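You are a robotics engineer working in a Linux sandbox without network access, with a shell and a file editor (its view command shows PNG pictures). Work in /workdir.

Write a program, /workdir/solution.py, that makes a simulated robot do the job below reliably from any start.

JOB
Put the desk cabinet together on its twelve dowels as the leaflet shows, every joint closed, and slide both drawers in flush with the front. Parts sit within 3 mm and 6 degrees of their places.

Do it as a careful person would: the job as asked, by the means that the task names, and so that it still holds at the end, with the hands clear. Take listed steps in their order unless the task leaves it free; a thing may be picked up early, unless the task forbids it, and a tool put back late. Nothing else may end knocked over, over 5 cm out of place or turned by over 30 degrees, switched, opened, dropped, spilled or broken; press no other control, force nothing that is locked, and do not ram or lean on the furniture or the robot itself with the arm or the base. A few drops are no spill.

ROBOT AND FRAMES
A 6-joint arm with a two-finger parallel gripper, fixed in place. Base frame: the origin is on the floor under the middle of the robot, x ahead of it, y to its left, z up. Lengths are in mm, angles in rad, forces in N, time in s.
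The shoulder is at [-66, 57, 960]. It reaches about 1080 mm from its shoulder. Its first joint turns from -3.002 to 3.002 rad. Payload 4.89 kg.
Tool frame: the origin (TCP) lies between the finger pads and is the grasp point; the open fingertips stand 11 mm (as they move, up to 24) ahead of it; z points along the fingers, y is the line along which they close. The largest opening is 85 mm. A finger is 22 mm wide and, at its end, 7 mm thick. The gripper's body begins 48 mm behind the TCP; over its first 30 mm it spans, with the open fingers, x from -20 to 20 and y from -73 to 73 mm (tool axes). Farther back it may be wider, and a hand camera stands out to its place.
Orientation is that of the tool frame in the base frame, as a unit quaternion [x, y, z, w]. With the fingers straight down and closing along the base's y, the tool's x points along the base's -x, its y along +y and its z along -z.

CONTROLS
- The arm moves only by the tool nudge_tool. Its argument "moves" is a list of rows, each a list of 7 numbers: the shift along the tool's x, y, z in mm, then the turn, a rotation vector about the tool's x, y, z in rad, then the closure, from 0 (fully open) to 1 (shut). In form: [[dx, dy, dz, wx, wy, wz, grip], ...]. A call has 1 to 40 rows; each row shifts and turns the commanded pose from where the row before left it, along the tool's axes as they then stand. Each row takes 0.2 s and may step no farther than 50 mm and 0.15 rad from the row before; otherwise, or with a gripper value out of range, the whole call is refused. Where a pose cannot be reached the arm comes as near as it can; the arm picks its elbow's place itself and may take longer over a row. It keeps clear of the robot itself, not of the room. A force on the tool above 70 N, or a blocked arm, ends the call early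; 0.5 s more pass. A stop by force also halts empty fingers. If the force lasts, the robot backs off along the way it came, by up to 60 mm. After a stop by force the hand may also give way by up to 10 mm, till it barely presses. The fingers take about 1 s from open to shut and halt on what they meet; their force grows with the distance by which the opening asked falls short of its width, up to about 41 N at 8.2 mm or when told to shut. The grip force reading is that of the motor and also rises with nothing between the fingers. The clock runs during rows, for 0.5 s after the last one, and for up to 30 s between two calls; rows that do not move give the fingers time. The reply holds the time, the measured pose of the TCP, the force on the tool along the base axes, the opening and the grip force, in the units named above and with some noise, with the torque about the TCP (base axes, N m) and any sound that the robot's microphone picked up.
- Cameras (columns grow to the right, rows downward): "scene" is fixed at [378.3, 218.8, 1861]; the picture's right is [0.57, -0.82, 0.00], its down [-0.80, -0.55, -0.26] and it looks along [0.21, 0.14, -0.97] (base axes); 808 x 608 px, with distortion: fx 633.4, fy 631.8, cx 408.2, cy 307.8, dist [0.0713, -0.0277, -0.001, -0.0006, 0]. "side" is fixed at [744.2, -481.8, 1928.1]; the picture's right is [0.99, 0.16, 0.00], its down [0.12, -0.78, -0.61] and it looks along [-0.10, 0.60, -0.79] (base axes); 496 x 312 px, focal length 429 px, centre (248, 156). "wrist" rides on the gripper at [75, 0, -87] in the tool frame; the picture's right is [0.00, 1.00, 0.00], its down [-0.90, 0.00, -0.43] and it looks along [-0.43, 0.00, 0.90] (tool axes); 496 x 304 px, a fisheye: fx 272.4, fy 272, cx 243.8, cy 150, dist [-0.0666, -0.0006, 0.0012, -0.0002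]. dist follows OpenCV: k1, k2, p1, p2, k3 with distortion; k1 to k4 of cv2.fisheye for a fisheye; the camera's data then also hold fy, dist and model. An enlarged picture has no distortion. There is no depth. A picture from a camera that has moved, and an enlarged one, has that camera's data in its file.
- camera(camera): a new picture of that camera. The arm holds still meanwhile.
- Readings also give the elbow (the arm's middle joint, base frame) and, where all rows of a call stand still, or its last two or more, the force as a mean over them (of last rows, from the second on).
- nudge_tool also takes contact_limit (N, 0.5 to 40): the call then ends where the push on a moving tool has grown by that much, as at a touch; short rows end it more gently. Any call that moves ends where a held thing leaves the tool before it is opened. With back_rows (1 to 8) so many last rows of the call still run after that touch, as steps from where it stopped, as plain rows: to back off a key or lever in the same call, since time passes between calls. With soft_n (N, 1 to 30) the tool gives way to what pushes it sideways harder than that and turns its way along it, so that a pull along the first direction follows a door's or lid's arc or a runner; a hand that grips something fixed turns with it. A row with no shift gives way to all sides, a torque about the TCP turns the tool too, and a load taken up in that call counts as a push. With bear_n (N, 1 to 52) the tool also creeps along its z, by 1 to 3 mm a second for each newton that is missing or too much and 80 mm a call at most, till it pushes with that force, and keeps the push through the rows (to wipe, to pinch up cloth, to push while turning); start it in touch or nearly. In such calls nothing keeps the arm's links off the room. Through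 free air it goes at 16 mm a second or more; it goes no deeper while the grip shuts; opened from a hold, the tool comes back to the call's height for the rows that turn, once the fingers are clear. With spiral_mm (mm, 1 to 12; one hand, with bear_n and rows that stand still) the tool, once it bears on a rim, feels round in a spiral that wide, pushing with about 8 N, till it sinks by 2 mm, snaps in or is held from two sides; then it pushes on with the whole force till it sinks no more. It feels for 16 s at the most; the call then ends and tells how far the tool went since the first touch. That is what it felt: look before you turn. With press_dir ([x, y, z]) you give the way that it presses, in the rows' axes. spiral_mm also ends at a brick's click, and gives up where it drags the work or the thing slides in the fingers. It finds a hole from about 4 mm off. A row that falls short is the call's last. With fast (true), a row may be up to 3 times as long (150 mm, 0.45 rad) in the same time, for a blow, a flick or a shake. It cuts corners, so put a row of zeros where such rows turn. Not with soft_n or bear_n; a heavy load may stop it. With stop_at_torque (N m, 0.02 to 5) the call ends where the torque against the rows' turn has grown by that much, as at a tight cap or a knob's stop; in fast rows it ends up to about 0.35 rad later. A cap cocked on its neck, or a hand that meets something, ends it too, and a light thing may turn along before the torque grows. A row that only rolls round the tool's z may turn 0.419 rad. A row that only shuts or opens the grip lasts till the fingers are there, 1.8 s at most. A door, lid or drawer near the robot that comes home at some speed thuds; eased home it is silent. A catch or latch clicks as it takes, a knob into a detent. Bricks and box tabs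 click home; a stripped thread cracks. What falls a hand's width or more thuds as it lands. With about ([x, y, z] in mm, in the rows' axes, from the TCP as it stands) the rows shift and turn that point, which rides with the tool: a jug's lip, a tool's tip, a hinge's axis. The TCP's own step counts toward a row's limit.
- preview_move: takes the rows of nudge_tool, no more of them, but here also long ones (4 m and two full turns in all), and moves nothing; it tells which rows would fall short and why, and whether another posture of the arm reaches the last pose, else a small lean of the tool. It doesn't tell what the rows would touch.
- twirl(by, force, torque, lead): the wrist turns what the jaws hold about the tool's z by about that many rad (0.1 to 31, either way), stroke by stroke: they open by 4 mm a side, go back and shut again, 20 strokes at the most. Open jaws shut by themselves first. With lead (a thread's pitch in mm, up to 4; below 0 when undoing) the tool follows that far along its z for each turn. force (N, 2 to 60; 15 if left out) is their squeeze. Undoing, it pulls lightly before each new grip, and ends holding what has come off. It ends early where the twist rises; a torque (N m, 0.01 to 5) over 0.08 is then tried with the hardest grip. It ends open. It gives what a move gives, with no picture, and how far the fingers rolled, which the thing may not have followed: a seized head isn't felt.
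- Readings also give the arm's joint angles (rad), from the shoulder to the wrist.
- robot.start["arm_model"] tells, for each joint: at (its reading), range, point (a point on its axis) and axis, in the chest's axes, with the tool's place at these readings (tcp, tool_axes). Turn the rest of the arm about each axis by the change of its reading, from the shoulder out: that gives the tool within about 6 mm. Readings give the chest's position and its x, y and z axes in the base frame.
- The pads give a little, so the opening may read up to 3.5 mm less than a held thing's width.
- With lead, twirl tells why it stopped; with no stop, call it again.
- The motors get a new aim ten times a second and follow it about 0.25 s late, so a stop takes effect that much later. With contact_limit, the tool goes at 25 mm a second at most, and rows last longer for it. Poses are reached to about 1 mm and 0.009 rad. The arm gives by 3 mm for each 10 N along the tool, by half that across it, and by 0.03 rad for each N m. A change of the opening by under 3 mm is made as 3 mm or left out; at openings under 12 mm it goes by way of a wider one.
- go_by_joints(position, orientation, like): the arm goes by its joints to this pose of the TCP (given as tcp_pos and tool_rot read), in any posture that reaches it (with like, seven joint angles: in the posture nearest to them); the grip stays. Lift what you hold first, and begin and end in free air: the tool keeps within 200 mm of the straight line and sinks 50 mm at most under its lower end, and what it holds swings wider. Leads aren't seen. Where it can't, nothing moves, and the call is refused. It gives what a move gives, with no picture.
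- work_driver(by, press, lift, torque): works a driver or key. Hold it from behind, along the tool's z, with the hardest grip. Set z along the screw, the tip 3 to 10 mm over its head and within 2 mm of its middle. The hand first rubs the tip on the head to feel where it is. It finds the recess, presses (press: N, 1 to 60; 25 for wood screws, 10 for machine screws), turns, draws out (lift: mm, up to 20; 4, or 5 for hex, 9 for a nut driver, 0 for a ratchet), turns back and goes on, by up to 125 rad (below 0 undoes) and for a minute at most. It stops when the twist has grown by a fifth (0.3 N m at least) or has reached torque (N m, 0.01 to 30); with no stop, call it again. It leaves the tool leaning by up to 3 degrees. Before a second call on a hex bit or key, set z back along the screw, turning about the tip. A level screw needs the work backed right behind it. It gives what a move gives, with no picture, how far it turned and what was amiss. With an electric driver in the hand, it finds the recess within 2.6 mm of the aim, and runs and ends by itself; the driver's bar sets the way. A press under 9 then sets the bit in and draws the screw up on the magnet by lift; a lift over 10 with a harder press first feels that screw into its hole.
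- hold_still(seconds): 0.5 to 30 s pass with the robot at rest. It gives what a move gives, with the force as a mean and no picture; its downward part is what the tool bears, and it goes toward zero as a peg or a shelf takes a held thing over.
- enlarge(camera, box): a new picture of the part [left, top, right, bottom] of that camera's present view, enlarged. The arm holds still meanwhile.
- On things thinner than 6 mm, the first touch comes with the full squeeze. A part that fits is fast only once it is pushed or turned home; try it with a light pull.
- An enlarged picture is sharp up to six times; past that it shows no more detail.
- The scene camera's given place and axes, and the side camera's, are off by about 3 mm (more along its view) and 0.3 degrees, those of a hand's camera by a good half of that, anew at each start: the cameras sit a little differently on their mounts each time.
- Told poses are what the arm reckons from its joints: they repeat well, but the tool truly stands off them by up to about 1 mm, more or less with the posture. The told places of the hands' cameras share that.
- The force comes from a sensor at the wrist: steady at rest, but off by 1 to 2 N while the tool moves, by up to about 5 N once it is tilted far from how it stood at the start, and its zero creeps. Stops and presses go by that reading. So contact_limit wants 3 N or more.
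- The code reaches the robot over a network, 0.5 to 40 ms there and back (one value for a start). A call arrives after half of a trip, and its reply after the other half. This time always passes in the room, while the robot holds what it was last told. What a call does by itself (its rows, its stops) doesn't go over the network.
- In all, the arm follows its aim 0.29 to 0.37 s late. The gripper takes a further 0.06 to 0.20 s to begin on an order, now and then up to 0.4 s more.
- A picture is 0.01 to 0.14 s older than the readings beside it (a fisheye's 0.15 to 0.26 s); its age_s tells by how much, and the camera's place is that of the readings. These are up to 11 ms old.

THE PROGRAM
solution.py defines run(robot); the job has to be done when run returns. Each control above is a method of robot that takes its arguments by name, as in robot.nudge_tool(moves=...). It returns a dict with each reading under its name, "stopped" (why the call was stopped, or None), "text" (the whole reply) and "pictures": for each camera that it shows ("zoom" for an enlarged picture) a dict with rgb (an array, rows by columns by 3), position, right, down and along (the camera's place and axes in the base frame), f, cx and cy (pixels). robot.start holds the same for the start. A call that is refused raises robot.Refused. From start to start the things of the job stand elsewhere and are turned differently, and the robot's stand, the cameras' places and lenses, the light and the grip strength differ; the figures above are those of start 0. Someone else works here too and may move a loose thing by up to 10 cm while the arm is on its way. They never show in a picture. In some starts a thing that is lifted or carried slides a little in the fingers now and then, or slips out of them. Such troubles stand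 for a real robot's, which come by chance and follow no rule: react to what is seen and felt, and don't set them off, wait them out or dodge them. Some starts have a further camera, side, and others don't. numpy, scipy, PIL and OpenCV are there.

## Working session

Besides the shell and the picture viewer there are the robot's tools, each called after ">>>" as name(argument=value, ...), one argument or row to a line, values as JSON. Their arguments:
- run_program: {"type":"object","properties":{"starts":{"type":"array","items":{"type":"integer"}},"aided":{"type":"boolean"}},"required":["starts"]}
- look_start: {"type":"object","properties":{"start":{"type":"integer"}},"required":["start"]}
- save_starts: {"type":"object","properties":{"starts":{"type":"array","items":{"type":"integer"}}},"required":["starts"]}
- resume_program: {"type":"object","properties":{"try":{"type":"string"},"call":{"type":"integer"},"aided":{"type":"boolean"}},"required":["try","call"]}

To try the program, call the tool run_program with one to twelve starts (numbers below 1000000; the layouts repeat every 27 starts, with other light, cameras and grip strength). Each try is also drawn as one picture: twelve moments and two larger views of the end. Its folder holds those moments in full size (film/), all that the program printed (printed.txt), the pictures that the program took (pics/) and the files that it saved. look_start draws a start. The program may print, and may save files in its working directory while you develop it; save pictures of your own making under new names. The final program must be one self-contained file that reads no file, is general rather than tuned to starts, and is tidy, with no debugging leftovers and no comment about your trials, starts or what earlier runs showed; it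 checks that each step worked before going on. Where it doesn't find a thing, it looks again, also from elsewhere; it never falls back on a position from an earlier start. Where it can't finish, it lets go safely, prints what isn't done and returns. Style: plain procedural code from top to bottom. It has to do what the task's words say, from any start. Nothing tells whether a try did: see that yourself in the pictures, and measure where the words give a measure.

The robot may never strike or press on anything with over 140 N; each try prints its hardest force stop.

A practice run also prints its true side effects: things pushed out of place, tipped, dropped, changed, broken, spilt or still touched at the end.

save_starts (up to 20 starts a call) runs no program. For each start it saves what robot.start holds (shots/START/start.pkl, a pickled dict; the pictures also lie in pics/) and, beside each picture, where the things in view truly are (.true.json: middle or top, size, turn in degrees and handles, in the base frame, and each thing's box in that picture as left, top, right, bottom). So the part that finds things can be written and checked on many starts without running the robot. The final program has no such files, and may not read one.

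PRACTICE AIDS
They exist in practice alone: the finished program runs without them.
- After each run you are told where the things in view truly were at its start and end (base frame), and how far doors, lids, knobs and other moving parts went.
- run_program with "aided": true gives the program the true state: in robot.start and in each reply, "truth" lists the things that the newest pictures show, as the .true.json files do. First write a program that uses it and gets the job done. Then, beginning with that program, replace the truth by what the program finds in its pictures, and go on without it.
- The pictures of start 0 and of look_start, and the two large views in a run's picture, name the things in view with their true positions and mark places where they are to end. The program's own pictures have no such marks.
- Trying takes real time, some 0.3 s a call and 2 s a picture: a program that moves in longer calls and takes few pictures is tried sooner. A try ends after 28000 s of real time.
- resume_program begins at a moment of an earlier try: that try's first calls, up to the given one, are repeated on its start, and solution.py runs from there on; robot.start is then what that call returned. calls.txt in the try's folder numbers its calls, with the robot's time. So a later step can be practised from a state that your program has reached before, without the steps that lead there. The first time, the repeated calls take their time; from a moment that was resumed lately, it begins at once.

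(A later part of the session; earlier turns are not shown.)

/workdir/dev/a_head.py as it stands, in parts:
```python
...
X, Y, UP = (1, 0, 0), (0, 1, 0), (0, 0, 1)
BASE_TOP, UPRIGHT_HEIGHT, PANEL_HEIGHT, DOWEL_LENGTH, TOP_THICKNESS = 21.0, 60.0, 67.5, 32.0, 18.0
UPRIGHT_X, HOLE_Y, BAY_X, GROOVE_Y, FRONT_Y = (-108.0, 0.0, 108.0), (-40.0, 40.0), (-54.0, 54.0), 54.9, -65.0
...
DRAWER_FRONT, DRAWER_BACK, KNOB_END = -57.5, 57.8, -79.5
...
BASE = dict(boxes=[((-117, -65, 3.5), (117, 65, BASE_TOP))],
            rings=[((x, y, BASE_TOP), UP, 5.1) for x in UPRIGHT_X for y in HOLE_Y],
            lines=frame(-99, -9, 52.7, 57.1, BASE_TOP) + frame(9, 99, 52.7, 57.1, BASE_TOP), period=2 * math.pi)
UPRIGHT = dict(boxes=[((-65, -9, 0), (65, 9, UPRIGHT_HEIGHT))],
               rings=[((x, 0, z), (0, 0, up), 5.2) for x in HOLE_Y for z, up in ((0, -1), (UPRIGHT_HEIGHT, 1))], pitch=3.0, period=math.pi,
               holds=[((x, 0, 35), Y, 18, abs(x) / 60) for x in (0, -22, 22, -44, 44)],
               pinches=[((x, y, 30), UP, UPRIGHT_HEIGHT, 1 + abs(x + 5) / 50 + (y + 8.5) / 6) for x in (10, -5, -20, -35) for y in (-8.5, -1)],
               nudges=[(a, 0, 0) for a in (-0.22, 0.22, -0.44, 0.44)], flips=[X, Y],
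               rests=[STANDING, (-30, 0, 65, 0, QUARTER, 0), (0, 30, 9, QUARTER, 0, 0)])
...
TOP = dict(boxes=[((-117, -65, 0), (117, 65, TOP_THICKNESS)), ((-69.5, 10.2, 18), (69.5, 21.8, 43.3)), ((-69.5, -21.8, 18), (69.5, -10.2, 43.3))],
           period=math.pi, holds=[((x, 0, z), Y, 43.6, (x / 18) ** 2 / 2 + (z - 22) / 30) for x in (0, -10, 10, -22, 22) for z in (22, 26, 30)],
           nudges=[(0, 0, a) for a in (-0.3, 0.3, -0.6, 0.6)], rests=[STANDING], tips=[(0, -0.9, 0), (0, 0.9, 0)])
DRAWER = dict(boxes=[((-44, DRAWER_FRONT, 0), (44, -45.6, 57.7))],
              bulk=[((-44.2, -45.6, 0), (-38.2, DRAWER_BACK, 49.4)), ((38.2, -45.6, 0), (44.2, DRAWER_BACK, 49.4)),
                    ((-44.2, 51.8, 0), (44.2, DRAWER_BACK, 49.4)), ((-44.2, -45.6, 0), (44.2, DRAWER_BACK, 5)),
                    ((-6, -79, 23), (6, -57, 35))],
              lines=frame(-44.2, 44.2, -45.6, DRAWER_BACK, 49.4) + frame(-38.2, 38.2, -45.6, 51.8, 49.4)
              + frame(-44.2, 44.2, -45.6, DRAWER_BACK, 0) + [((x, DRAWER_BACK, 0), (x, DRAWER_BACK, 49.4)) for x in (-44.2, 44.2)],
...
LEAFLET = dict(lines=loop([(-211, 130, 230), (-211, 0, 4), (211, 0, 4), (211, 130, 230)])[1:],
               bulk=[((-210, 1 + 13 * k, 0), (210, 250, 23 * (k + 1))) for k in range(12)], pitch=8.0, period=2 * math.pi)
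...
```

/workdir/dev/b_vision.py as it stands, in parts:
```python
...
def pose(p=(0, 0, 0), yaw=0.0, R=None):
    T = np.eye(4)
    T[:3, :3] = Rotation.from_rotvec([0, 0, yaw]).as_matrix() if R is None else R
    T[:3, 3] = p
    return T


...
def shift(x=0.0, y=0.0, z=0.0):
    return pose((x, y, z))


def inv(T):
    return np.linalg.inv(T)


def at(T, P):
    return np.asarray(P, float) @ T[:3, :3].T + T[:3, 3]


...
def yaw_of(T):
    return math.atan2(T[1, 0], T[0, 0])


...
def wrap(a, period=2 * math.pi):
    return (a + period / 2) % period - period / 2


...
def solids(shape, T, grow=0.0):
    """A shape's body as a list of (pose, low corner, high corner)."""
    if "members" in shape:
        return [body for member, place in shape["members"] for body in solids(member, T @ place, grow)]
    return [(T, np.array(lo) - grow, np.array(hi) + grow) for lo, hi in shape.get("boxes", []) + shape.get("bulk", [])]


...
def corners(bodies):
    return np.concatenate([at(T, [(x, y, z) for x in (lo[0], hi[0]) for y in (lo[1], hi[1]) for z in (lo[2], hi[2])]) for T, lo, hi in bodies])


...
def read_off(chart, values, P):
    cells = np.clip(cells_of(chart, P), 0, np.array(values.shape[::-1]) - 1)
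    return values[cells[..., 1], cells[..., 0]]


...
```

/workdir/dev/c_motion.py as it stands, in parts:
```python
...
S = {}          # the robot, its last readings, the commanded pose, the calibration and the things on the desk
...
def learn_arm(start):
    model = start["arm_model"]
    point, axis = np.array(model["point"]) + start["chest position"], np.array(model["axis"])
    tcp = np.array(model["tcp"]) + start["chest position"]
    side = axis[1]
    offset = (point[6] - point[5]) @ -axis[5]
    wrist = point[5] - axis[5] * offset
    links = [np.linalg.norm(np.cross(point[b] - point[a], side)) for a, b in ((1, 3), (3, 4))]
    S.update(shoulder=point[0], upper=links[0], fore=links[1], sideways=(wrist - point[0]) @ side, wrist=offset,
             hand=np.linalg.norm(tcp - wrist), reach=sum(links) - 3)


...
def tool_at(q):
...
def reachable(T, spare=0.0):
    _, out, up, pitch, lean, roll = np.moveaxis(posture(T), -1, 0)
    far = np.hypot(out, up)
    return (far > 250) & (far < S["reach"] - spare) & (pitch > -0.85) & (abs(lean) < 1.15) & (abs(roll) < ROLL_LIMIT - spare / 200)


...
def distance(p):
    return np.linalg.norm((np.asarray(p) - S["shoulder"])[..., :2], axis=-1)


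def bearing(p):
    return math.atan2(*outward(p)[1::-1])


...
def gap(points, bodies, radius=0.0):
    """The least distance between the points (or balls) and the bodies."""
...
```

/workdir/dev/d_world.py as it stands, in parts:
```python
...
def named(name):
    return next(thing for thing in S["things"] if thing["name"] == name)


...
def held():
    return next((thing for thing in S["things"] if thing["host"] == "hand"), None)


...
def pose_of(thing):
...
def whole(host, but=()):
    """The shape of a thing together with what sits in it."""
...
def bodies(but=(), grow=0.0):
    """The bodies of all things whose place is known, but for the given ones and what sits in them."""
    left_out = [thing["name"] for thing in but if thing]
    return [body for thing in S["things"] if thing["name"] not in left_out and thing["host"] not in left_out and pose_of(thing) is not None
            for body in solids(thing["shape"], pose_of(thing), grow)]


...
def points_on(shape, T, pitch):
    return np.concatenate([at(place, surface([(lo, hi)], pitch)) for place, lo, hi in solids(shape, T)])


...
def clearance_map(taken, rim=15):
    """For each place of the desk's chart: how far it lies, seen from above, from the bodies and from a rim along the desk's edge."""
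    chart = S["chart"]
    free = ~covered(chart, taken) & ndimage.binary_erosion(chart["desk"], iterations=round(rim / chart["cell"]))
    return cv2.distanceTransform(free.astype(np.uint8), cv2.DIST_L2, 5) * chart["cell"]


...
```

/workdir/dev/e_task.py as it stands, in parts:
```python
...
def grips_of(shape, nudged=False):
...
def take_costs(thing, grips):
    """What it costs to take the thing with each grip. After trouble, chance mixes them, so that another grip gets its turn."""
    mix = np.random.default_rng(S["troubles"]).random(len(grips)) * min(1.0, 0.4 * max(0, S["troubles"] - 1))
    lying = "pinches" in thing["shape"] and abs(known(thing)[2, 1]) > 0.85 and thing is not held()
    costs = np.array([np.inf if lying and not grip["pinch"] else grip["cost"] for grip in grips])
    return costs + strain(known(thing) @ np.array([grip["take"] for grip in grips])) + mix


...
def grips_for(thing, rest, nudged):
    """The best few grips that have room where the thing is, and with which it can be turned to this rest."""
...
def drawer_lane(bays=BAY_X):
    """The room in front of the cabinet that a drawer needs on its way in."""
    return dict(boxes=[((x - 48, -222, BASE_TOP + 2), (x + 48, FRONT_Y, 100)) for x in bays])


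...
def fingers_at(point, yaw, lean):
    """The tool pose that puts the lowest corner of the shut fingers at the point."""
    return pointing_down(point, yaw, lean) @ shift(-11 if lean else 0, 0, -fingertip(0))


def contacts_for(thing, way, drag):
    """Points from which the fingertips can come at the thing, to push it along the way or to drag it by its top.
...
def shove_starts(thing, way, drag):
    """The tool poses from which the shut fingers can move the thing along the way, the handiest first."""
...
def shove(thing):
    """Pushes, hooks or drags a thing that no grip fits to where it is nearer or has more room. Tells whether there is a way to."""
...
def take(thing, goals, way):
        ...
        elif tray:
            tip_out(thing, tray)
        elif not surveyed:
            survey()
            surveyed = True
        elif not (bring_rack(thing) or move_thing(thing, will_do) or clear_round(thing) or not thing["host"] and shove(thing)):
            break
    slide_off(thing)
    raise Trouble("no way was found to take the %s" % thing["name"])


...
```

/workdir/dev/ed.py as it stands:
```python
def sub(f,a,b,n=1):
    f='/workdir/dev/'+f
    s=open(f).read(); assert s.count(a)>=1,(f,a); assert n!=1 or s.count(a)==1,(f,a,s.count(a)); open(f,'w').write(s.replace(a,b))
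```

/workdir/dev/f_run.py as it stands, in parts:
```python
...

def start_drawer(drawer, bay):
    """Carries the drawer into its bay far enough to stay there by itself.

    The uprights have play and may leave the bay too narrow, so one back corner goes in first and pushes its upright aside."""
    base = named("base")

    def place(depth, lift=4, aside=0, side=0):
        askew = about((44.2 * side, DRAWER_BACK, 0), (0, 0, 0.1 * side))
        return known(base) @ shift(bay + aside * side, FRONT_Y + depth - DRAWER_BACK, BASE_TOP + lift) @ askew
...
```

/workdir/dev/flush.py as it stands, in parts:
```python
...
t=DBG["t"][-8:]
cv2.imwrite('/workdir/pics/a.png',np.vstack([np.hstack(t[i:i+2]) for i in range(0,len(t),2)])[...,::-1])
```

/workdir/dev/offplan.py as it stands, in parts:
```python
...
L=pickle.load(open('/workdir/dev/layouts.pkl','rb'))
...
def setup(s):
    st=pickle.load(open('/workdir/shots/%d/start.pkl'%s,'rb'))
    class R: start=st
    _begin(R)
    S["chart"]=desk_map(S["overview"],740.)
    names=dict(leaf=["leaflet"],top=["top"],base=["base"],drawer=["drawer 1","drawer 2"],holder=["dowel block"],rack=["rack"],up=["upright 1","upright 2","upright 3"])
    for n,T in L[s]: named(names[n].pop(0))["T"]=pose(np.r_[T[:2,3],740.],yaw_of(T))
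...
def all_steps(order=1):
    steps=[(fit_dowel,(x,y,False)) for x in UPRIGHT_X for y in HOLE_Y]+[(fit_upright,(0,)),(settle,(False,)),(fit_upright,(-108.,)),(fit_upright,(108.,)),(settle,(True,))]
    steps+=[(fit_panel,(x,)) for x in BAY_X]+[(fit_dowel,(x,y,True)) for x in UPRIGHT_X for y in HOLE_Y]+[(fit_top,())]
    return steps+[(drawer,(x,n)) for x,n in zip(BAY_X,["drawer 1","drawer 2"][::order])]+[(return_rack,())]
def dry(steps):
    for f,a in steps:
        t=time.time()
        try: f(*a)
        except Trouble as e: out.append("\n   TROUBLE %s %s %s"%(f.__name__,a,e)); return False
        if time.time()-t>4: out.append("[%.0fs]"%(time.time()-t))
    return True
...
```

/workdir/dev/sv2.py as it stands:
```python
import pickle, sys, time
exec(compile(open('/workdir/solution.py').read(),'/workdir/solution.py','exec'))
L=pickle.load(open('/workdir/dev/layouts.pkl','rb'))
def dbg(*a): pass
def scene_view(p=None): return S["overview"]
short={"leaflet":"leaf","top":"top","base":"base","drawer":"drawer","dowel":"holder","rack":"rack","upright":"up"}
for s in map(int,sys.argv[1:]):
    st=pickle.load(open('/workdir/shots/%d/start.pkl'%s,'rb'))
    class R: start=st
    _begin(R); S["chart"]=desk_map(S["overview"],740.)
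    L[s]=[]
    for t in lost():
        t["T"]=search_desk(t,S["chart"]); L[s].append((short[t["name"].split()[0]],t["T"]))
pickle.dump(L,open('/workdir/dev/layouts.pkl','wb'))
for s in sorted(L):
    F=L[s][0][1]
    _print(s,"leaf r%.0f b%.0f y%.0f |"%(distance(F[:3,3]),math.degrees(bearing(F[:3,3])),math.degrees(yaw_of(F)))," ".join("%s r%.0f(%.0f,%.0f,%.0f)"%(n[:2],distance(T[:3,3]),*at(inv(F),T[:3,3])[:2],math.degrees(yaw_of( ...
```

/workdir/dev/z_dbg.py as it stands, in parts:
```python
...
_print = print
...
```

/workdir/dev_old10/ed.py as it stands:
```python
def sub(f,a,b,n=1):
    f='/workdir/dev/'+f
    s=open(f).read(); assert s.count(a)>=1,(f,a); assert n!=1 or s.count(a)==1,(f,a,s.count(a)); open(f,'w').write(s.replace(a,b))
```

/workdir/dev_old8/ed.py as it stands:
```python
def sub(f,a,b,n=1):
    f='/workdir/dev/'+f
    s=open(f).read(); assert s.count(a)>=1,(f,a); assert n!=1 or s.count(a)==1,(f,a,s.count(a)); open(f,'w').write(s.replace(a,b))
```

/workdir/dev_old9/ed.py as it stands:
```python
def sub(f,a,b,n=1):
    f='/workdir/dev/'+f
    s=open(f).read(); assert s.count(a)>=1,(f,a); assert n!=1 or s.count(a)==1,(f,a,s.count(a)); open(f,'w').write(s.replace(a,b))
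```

```bash
cd /workdir/dev && cat > y1.py <<'E'
__name__="x"
exec(open('/workdir/dev/offplan.py').read())
setup(15); out=[]; dry(all_steps(1))
top=named("top"); T=top["T"]
_print(distance(T[:3,3]), math.degrees(wrap(yaw_of(T)-bearing(T[:3,3]),math.pi)))
for nudged in (False,True):
    g=grips_of(TOP,nudged); c=take_costs(top,g); _print(nudged,len(g),(c<np.inf).sum())
others=bodies([top]); points=points_on(TOP,T,8); clearance=clearance_map(others)
def drawback(by): return max(0, distance(points.mean(0) + by) - 800) + 1.5 * max(0, 70 - read_off(S["chart"], clearance, points + by).min())
for k in (0,1):
  for sg in (-1,1):
    way=sg*T[:3,k]
    _print(k,sg,[round(drawback(way*f)) for f in (0,35,70,110,150)],[round(gap(points+f*way+[0,0,2],others)) for f in (0,35,70,110,150)])
    for drag in (False,True):
        _print("  ",[np.round(at(inv(T),p)) for p in contacts_for(top,way,drag)],len(list(shove_starts(top,way,drag))))
for ln in (0,0.3,0.6,0.9,1.05,1.2,1.4):
    for z in (750,765,780):
        _print(ln,z,max([r for r in range(800,1250,5) if reachable(fingers_at(np.array([60+r,0,z]),0,ln),4)],default=0),end=" | ")
    _print()
E
python3 y1.py
```

```text
1041.3738785361556 64.25772793574296
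False 1080 0
True 4320 84
0 -1 [243, 253, 264, 295, 291] [69, 52, 36, 7, -11]
   [array([127.,  -0.,  10.])] 0
   [] 0
0 1 [243, 287, 349, 399, 420] [69, 86, 1000, 1000, 1000]
   [array([-127.,   -0.,   10.])] 5
   [] 0
1 -1 [243, 284, 342, 409, 476] [69, 89, 72, 54, 36]
   [array([-0., 75., 10.]), array([-0., 32., 35.]), array([-0., -0., 35.])] 22
   [] 0
1 1 [243, 260, 273, 249, 214] [69, 38, 7, -8, -8]
   [array([ -0., -75.,  10.]), array([-0.,  0., 35.]), array([ -0., -32.,  35.])] 1
   [] 0
0 750 915 | 0 765 915 | 0 780 915 | 
0.3 750 980 | 0.3 765 980 | 0.3 780 980 | 
0.6 750 1040 | 0.6 765 1040 | 0.6 780 1040 | 
0.9 750 1075 | 0.9 765 1075 | 0.9 780 1075 | 
1.05 750 1080 | 1.05 765 1080 | 1.05 780 1085 | 
1.2 750 1075 | 1.2 765 1080 | 1.2 780 1080 | 
1.4 750 1055 | 1.4 765 1060 | 1.4 780 1065 | 
```

```bash
cd /workdir/dev && cat > offrand.py <<'E'
"""offrand.py A B | offrand.py list i j k : planner dry runs on random layouts"""
import sys,re
args=sys.argv[1:]; __name__="x"
exec(open('/workdir/dev/offplan.py').read())
REL={}
for s in L:
    for n,T in L[s][1:]: REL.setdefault(n,[]).append(inv(L[s][0][1])@T)
KIND={"top":"top","base":"base","drawer":"drawer","dowel":"holder","rack":"rack","upright":"up"}
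def random_layout(seed):
    rng=np.random.default_rng(seed)
    while True:
        setup(int(rng.integers(len(L))))
        F=named("leaflet")["T"]
        b=bearing(F[:3,3])+rng.uniform(-0.08,0.08); r=rng.uniform(910,1085)
        S["shoulder"]=np.r_[F[0,3]-r*math.cos(b),F[1,3]-r*math.sin(b),S["shoulder"][2]]
        S["tool"]=S["aim"]=tool_at(np.array([1.3,400,290,0,0,0]))
        loose=[t for t in S["things"] if not t["host"] and t["shape"] is not LEAFLET]
        for t in loose: t["T"]=None
        for t in sorted(loose,key=lambda t:t["shape"] is not BASE):
            kind=KIND[t["name"].split()[0]]
            for _ in range(300):
                R=REL[kind][rng.integers(len(REL[kind]))]
                yaw=yaw_of(R)+rng.uniform(-.15,.15) if kind in("holder","rack") or rng.random()<0.4 else rng.uniform(-math.pi,math.pi)
                T=F@pose(np.r_[R[:2,3]+rng.uniform(-35,35,2),0],yaw); P=points_on(whole(t),T,15)
                if 540<distance(T[:3,3])<(920 if kind in("base","holder") else 1090) and gap(P,bodies([t]))>12 and read_off(S["chart"],S["chart"]["desk"],P).all(): t["T"]=T; break
            else: break
        else: return
def picture():
    K=0.5
    def px(p): return (int((1050-p[1])*K), int((1300-p[0])*K))
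    im=np.full((int(1100*K),int(1400*K),3),255,np.uint8)
    for r in (920,1080): cv2.circle(im,px(S["shoulder"]),int(r*K),(200,200,200),1)
    ch=S["chart"]; cs=max(cv2.findContours(ch['desk'].astype(np.uint8),0,1)[0],key=len)[:,0]
    cv2.polylines(im,[np.array([px(p) for p in np.c_[ch['x'][cs[:,1],cs[:,0]],ch['y'][cs[:,1],cs[:,0]]]])],True,(150,220,150),1)
    for t in S["things"]:
        bs=solids(t["shape"],pose_of(t))
        if t["shape"] is LEAFLET: bs=bs[:1]+bs[-1:]
        if t["shape"] is BASE: bs=bs+solids(drawer_lane(),t["T"])
        for b in bs: cv2.polylines(im,[cv2.convexHull(np.array([px(p) for p in corners([b])]))],True,{"base":(0,0,255),"draw":(0,140,200)}.get(t["name"][:4],(0,0,0)),1,cv2.LINE_AA)
        if t["shape"] in (DRAWER,UPRIGHT): cv2.putText(im,t["name"][-1],px(pose_of(t)[:3,3]),0,0.45,(255,0,0),1)
    return im
def start_drawer_dry(bay,name):
    base=named("base"); dr=named(name)
    class Done(Exception): pass
    global travel,look_at_front
    keep=travel
    def stop(goal,rest=3):
        if held() is dr and sys._getframe(1).f_code.co_name=="start_drawer": raise Done()
        keep(goal)
    travel=stop; look_at_front=lambda bay:None
    try: start_drawer(dr,bay)
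    except Done: dr.update(host="base",seat=shift(bay,FRONT_Y+115-DRAWER_BACK,BASE_TOP))
    finally: travel=keep
drawer=start_drawer_dry
def retried(steps):
    for f,a in steps:
        for attempt in range(4):
            S["troubles"]=attempt; t=time.time()
            try:
                f(*a)
                if time.time()-t>8: out.append("[%.0fs]"%(time.time()-t))
                break
            except Trouble as e: out.append("X(%s)"%str(e).replace("no way was found to take the","noway"))
        else: return False
    return True
def one(seed):
    global out
    random_layout(seed); out=[]; t0=time.time(); before=picture()
    ok=retried(all_steps(1-2*(seed%2)))
    txt=" ".join(o for o in out if not re.match(r"(d\d+|u\d|p\d|top|drawer \d)\(0 r",o))
    return ok,"%d %s %.0fs %s"%(seed,"ok" if ok else "FAIL",time.time()-t0,txt),np.hstack([before,picture()])
if args and args[0]!="lib":
    seeds=list(map(int,args[1:])) if args[0]=="list" else range(int(args[0]),int(args[1]))
    ims=[]
    for seed in seeds:
        ok,txt,im=one(seed); _print(txt,flush=True); cv2.putText(im,str(seed),(5,25),0,0.8,(0,0,0),2); ims.append(im)
    if args[0]=="list":
        ims=[cv2.resize(i,None,fx=.7,fy=.7,interpolation=cv2.INTER_AREA) for i in ims]+[None]*(len(ims)%2); ims=[i if i is not None else ims[0]*0+255 for i in ims]
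        cv2.imwrite('/workdir/pics/a.png',np.vstack([np.hstack(ims[i:i+2]) for i in range(0,len(ims),2)]))
E
cat > y2.py <<'E'
__name__="x"
exec(open('/workdir/dev/offplan.py').read())
for s in sorted(L):
    setup(s); _print(s,[round(gap(points_on(whole(t),t["T"],6),bodies([t]))) for t in S["things"] if not t["host"] and t["shape"] is not LEAFLET],end="; ")
E
python3 y2.py
export OMP_NUM_THREADS=1 OPENBLAS_NUM_THREADS=1; (timeout 540 python3 offrand.py 0 60 > r0.txt 2>&1 & timeout 540 python3 offrand.py 60 120 > r1.txt 2>&1; wait); cat r0.txt r1.txt | wc -l; grep -h -v " ok " r0.txt r1.txt | cut -c1-330
```

```text
0 [177, 26, 34, 37, 29, 50, 1000, 34, 33]; 1 [47, 29, 54, 29, 43, 103, 46, 46, 55]; 2 [100, 26, 37, 66, 26, 67, 67, 63, 68]; 3 [30, 56, 22, 39, 30, 18, 18, 22, 51]; 4 [68, 37, 6, 37, 90, 37, 48, 53, 37]; 5 [24, 43, 30, 30, 24, 63, 50, 43, 66]; 6 [1000, 18, 114, 18, 44, 1000, 53, 44, 35]; 7 [28, 43, 34, 58, 24, 27, 24, 1000, 27]; 8 [45, 41, 35, 42, 45, 35, 35, 54, 41]; 9 [1000, 29, 50, 44, 46, 50, 28, 44, 28]; 10 [40, 87, 19, 19, 40, 43, 59, 59, 102]; 11 [36, 36, 57, 44, 81, 47, 44, 44, 78]; 12 [35, 33, 22, 22, 35, 61, 31, 31, 33]; 13 [20, 26, 34, 29, 20, 42, 33, 42, 46]; 14 [73, 24, 24, 55, 73, 66, 41, 34, 36]; 15 [69, 44, 69, 75, 44, 15, 60, 15, 59]; 16 [21, 23, 43, 40, 21, 33, 39, 33, 40]; 17 [53, 29, 37, 48, 30, 27, 41, 27, 41]; 18 [1000, 32, 38, 46, 38, 46, 1000, 32, 54]; 19 [34, 44, 37, 37, 34, 49, 49, 42, 44]; 20 [20, 26, 26, 75, 20, 41, 35, 41, 41]; 80
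0 FAIL 6s d4(10 r4) -> base lean 10; X(noway top) X(noway top) X(noway top) X(noway top)
3 FAIL 11s d9(20 r6) -> base lean 20; d11(10 r4) -> base lean 10; NO CABINET PATH u3(10 r8) -> base lean 10; SLIDE [ -60. -105.] 57 n11; X(noway top) X(noway top) X(noway top) X(noway top)
6 FAIL 9s u3(24n r7) -> desk r772 rest0 lean 20; SLIDE [-30.   0.] -7 n5; p1(20 r8) -> base lean 20; X(noway top) X(noway top) X(noway top) X(noway top)
12 FAIL 9s SLIDE [-90. -45.] 0 n9; p1(10 r8) -> base lean 10; X(noway drawer 1) X(noway drawer 1) X(noway drawer 1) X(noway drawer 1)
13 FAIL 6s d12(10 r4) -> base lean 10; d10(10 r4) -> base lean 10; d9(10 r4) -> base lean 10; SLIDE [   0. -195.] -42 n19; X(noway upright 2) X(noway upright 2) X(noway upright 2) X(noway upright 2)
17 FAIL 10s d12(30 r4) -> base lean 30; d11(30 r4) -> base lean 30; d9(10 r4) -> base lean 10; u1(10 r8) -> base lean 10; u1(10 r8) SLIDE [-105.  -15.] 50 n10; u3(32n r8) -> desk r876 rest0 lean 20; p2(10 r8) -> base lean 10; p1(10 r8) -> base lean 10; d5(10 r4) -> base lean 10; drawer 2(10 r3) X(noway drawer 1) X(noway drawer 1
26 FAIL 6s X(noway upright 1) X(noway upright 1) X(noway upright 1) X(noway upright 1)
Traceback (most recent call last):
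  File "/workdir/dev/offrand.py", line 76, in <module>
    ok,txt,im=one(seed); _print(txt,flush=True); cv2.putText(im,str(seed),(5,25),0,0.8,(0,0,0),2); ims.append(im)
              ~~~^^^^^^
  File "/workdir/dev/offrand.py", line 71, in one
  File "/workdir/dev/offrand.py", line 39, in picture
    for b in bs: cv2.polylines(im,[cv2.convexHull(np.array([px(p) for p in corners([b])]))],True,{"base":(0,0,255),"draw":(0,140,200)}.get(t["name"][:4],(0,0,0)),1,cv2.LINE_AA)
                                                                           ~~~~~~~^^^^^
  File "/workdir/solution.py", line 424, in corners
    return np.concatenate([at(T, [(x, y, z) for x in (lo[0], hi[0]) for y in (lo[1], hi[1]) for z in (lo[2], hi[2])]) for T, lo, hi in bodies])
                           ~~^^^^^^^^^^^^^^^^^^^^^^^^^^^^^^^^^^^^^^^^^^^^^^^^^^^^^^^^^^^^^^^^^^^^^^^^^^^^^^^^^^^^^^^^
  File "/workdir/solution.py", line 112, in at
    return np.asarray(P, float) @ T[:3, :3].T + T[:3, 3]
                                  ~^^^^^^^^
TypeError: 'NoneType' object is not subscriptable
61 FAIL 35s d10(10 r4) -> base lean 10; d9(10 r4) -> base lean 10; d6(10 r4) -> base lean 10; SLIDE [-30.   0.] 7 n5; X(noway back panel 2) X(noway back panel 2) X(noway back panel 2) X(noway back panel 2)
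69 FAIL 72s d7(10 r4) -> base lean 10; SLIDE [-15.   0.] -7 n4; u1(10 r8) -> base lean 10; u2(25n r8) -> desk r878 rest0 lean 0; p2(40 r8) -> rack lean 40; p2(40 r8) -> rack lean 40; p2(40 r8) -> rack lean 40; p2(40 r8) -> rack lean 40; p2(40 r8) -> rack lean 40; p2(40 r8) -> rack lean 40; p2(40 r8) -> rack lean 40; p2(40 r8) ->
81 FAIL 2s u2(10 r8) -> base lean 10; u1(50 r8) -> base lean 50; X(noway upright 3) X(noway upright 3) X(noway upright 3) X(noway upright 3)
90 FAIL 50s d8(10 r4) -> base lean 10; d7(10 r4) -> base lean 10; SLIDE [-45. -30.] 14 n6; SLIDE [-30.   0.] -14 n5; p2(40 r3) -> base lean 40; p1(40 r8) -> rack lean 40; p1(40 r8) -> rack lean 40; p1(40 r8) -> rack lean 40; p1(40 r8) -> rack lean 40; p1(40 r8) -> rack lean 40; p1(40 r8) -> rack lean 40; p1(40 r8) -> rack lean 4
91 FAIL 10s d12(20 r6) -> base lean 20; d11(10 r4) -> base lean 10; d10(10 r4) -> base lean 10; SLIDE [-75. -60.] -71 n14; u3(20 r8) -> base lean 20; SLIDE [ 15. -30.] -100 n17; d1(10 r4) -> base lean 10; X(noway drawer 2) X(noway drawer 2) X(noway drawer 2) X(noway drawer 2)
```

```bash
cd /workdir/dev && python3 - <<'E'
from ed import sub
sub('offrand.py','''        bs=solids(t["shape"],pose_of(t))
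''','''        if pose_of(t) is None: continue
        bs=solids(t["shape"],pose_of(t))
''')
sub('offrand.py','np.hstack([before,picture()])','picture()')
sub('offrand.py','''        ims=[cv2.resize(i,None,fx=.7,fy=.7,interpolation=cv2.INTER_AREA) for i in ims]+[None]*(len(ims)%2); ims=[i if i is not None else ims[0]*0+255 for i in ims]
        cv2.imwrite('/workdir/pics/a.png',np.vstack([np.hstack(ims[i:i+2]) for i in range(0,len(ims),2)]))''','''        ims+=[ims[0]*0+255]*(-len(ims)%3)
        cv2.imwrite('/workdir/pics/a.png',np.vstack([np.hstack(ims[i:i+3]) for i in range(0,len(ims),3)]))''')
sub('offrand.py','K=0.5','K=0.42')
sub('offrand.py','bodies([t]))>12','bodies([t]))>15')
E
sed -i 's/bodies(\[t\]))>15/bodies([t]))>12/' offrand.py
export OMP_NUM_THREADS=1 OPENBLAS_NUM_THREADS=1; timeout 570 python3 offrand.py list 0 3 6 12 13 17 26 61 69 81 90 91 | cut -c1-60; tail -3 r0.txt | head -1 | cut -c1-50; grep -c " ok " r0.txt r1.txt
```

```text
0 FAIL 6s d4(10 r4) -> base lean 10; X(noway top) X(noway to
3 FAIL 11s d9(20 r6) -> base lean 20; d11(10 r4) -> base lea
6 FAIL 9s u3(24n r7) -> desk r772 rest0 lean 20; SLIDE [-30.
12 FAIL 9s SLIDE [-90. -45.] 0 n9; p1(10 r8) -> base lean 10
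13 FAIL 6s d12(10 r4) -> base lean 10; d10(10 r4) -> base le
17 FAIL 10s d12(30 r4) -> base lean 30; d11(30 r4) -> base l
26 FAIL 6s X(noway upright 1) X(noway upright 1) X(noway upr
61 FAIL 34s d10(10 r4) -> base lean 10; d9(10 r4) -> base le
69 FAIL 73s d7(10 r4) -> base lean 10; SLIDE [-15.   0.] -7 
81 FAIL 3s u2(10 r8) -> base lean 10; u1(50 r8) -> base lean
90 FAIL 51s d8(10 r4) -> base lean 10; d7(10 r4) -> base lea
91 FAIL 10s d12(20 r6) -> base lean 20; d11(10 r4) -> base l
    return np.asarray(P, float) @ T[:3, :3].T + T[
r0.txt:22
r1.txt:30
```

View /workdir/pics/a.png

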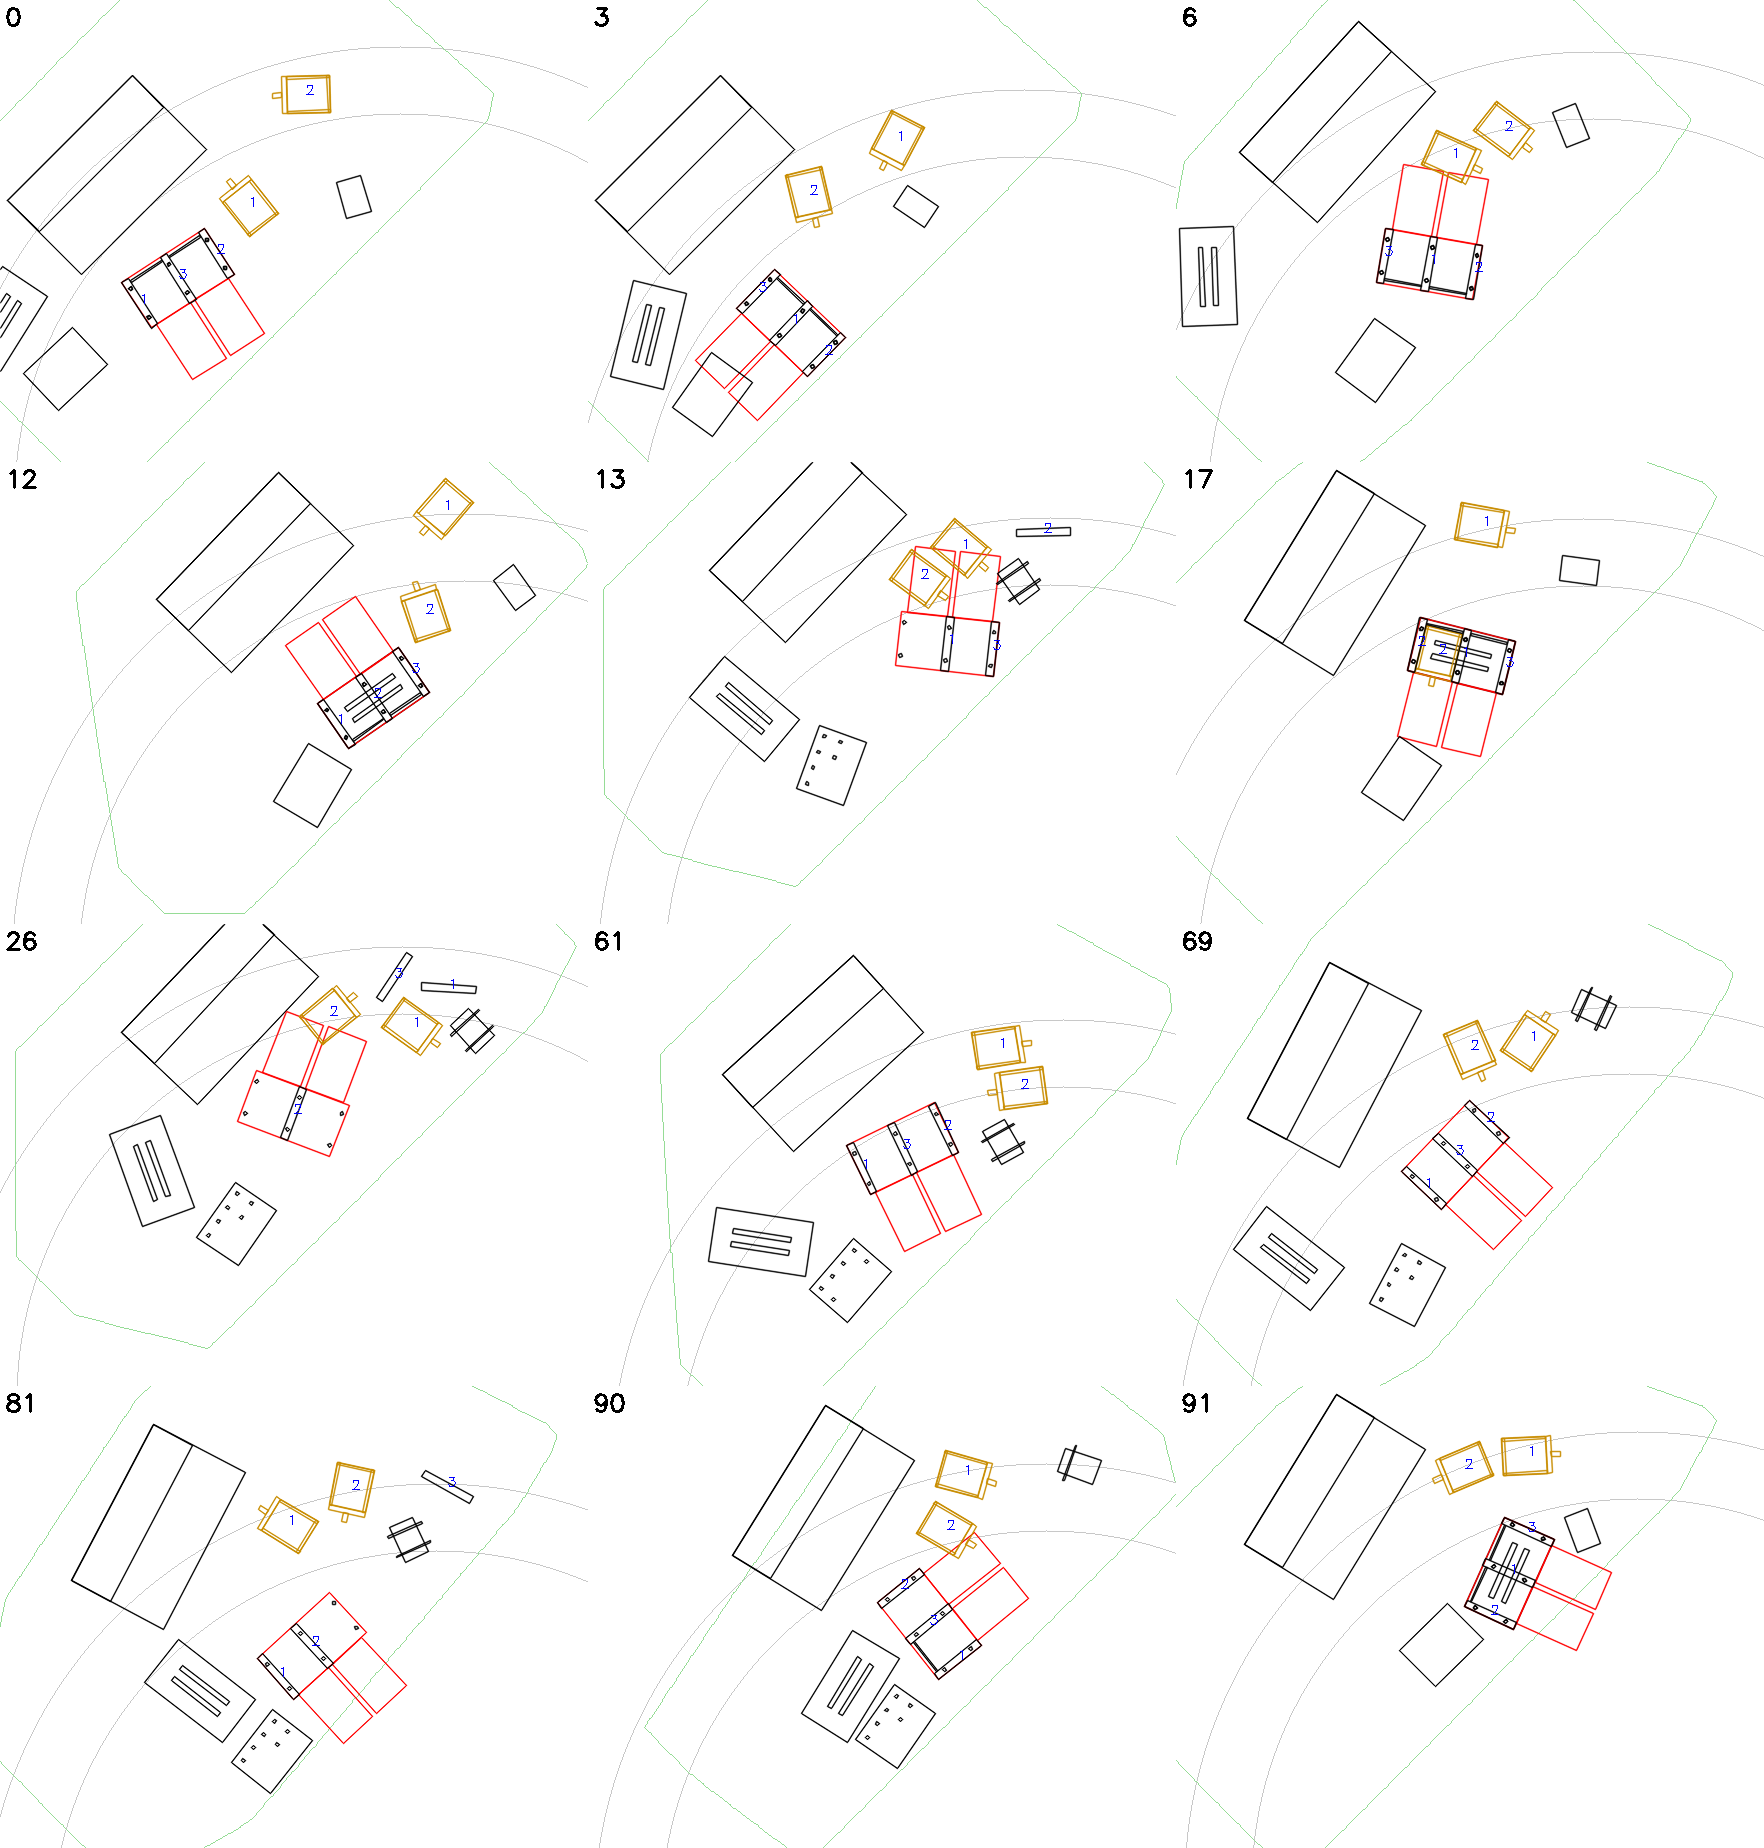

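```bash
cd /workdir/dev && cat > offmap.py <<'E'
"""reach maps: G direct grip, n nudged grip, s shove, . nothing"""
import sys
args=sys.argv[1:]; __name__="x"
exec(open('/workdir/dev/offplan.py').read())
setup(15); out=[]
for t in S["things"]:
    if not t["host"]: t["T"]=pose((300,-2000,740))
for name in args:
    t=named(name); _print(name)
    for r in range(940,1101,20):
        row=""
        for a in range(0,360 if t["shape"] is DRAWER else 180,10):
            b=0.5; t["T"]=pose((60+r*math.cos(b),r*math.sin(b),740),b+math.radians(a))
            row+="G" if grips_for(t,np.eye(4),False) else "n" if grips_for(t,np.eye(4),True) else "s" if shove(t) else "."
        _print("%5d"%r,row,flush=True)
    t["T"]=pose((300,-2000,740))
E
export OMP_NUM_THREADS=1 OPENBLAS_NUM_THREADS=1; (python3 offmap.py top "upright 1" rack > m0.txt & python3 offmap.py "drawer 1" > m1.txt; wait); cat m0.txt m1.txt
```

```text
top
  940 GGGGGGGGnnnGGGGGGG
  960 GGGGGGGGnnnGGGGGGG
  980 GGGGGGGnnsnnGGGGGG
 1000 GGGGGGGnsssnnGGGGG
 1020 GGGGGGnnssssnGGGGG
 1040 GGGGGGnss.sssnGGGG
 1060 GGGGGn.......nnGGG
 1080 GGGGn.........nnGG
 1100 GGnn............nn
upright 1
  940 GGGGGGGGnnnGGGGGGG
  960 GGGGGGGGnnnGGGGGGG
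  980 GGGGGGGnnnnnGGGGGG
 1000 GGGGGGGnnnnnGGGGGG
 1020 GGGGGGGnnnnnnGGGGG
 1040 GGGGGGnns.snnnGGGG
 1060 GGGGGnn.s.s.nnGGGG
 1080 GGGGnn.......nnGGG
 1100 GGGGn.........nnGG
rack
  940 ..GGGGGGGGGGGGGGG.
  960 ..GGGGGGGGGGGGGGG.
  980 ..sGGGGGGGGGGGGGs.
 1000 ..s.GGGGGGGGGGGGs.
 1020 ..s.GGGGGGGGGGG...
 1040 .....GGGGGGGGGG...
 1060 ......GGGGGGGG....
 1080 ......GGGGGGG.....
 1100 .........GGG......
drawer 1
  940 GGGGGGGGGGGGGGGGGGGGGGGGGGGGGGGGGGGG
  960 GGGGGGGGGGGGGGGGGGGGGGGGGGGGGGGGGGGG
  980 GGGGGGGGGGGGGGGGGGGGGGGGGGGGGGGGGGGG
 1000 GGGGGGGGGGGGGGGGGGGGGGGGGGGGGGGGGGGG
 1020 GGGGGGGGGGGGGGGGGGGGGGGGGGGGGGGGGGGG
 1040 GGGGGGGGGGGGGGGGGGGGGGGGGGGGGGGGGGGG
 1060 GGGGGGGGGGGGGGGGGGGGGGGGGGGGGGGGGGGG
 1080 GsssssGGGGGGGGssssGGGGGssGGGGGGssGGG
 1100 s....sssssGGss......G..sssssssss....
```

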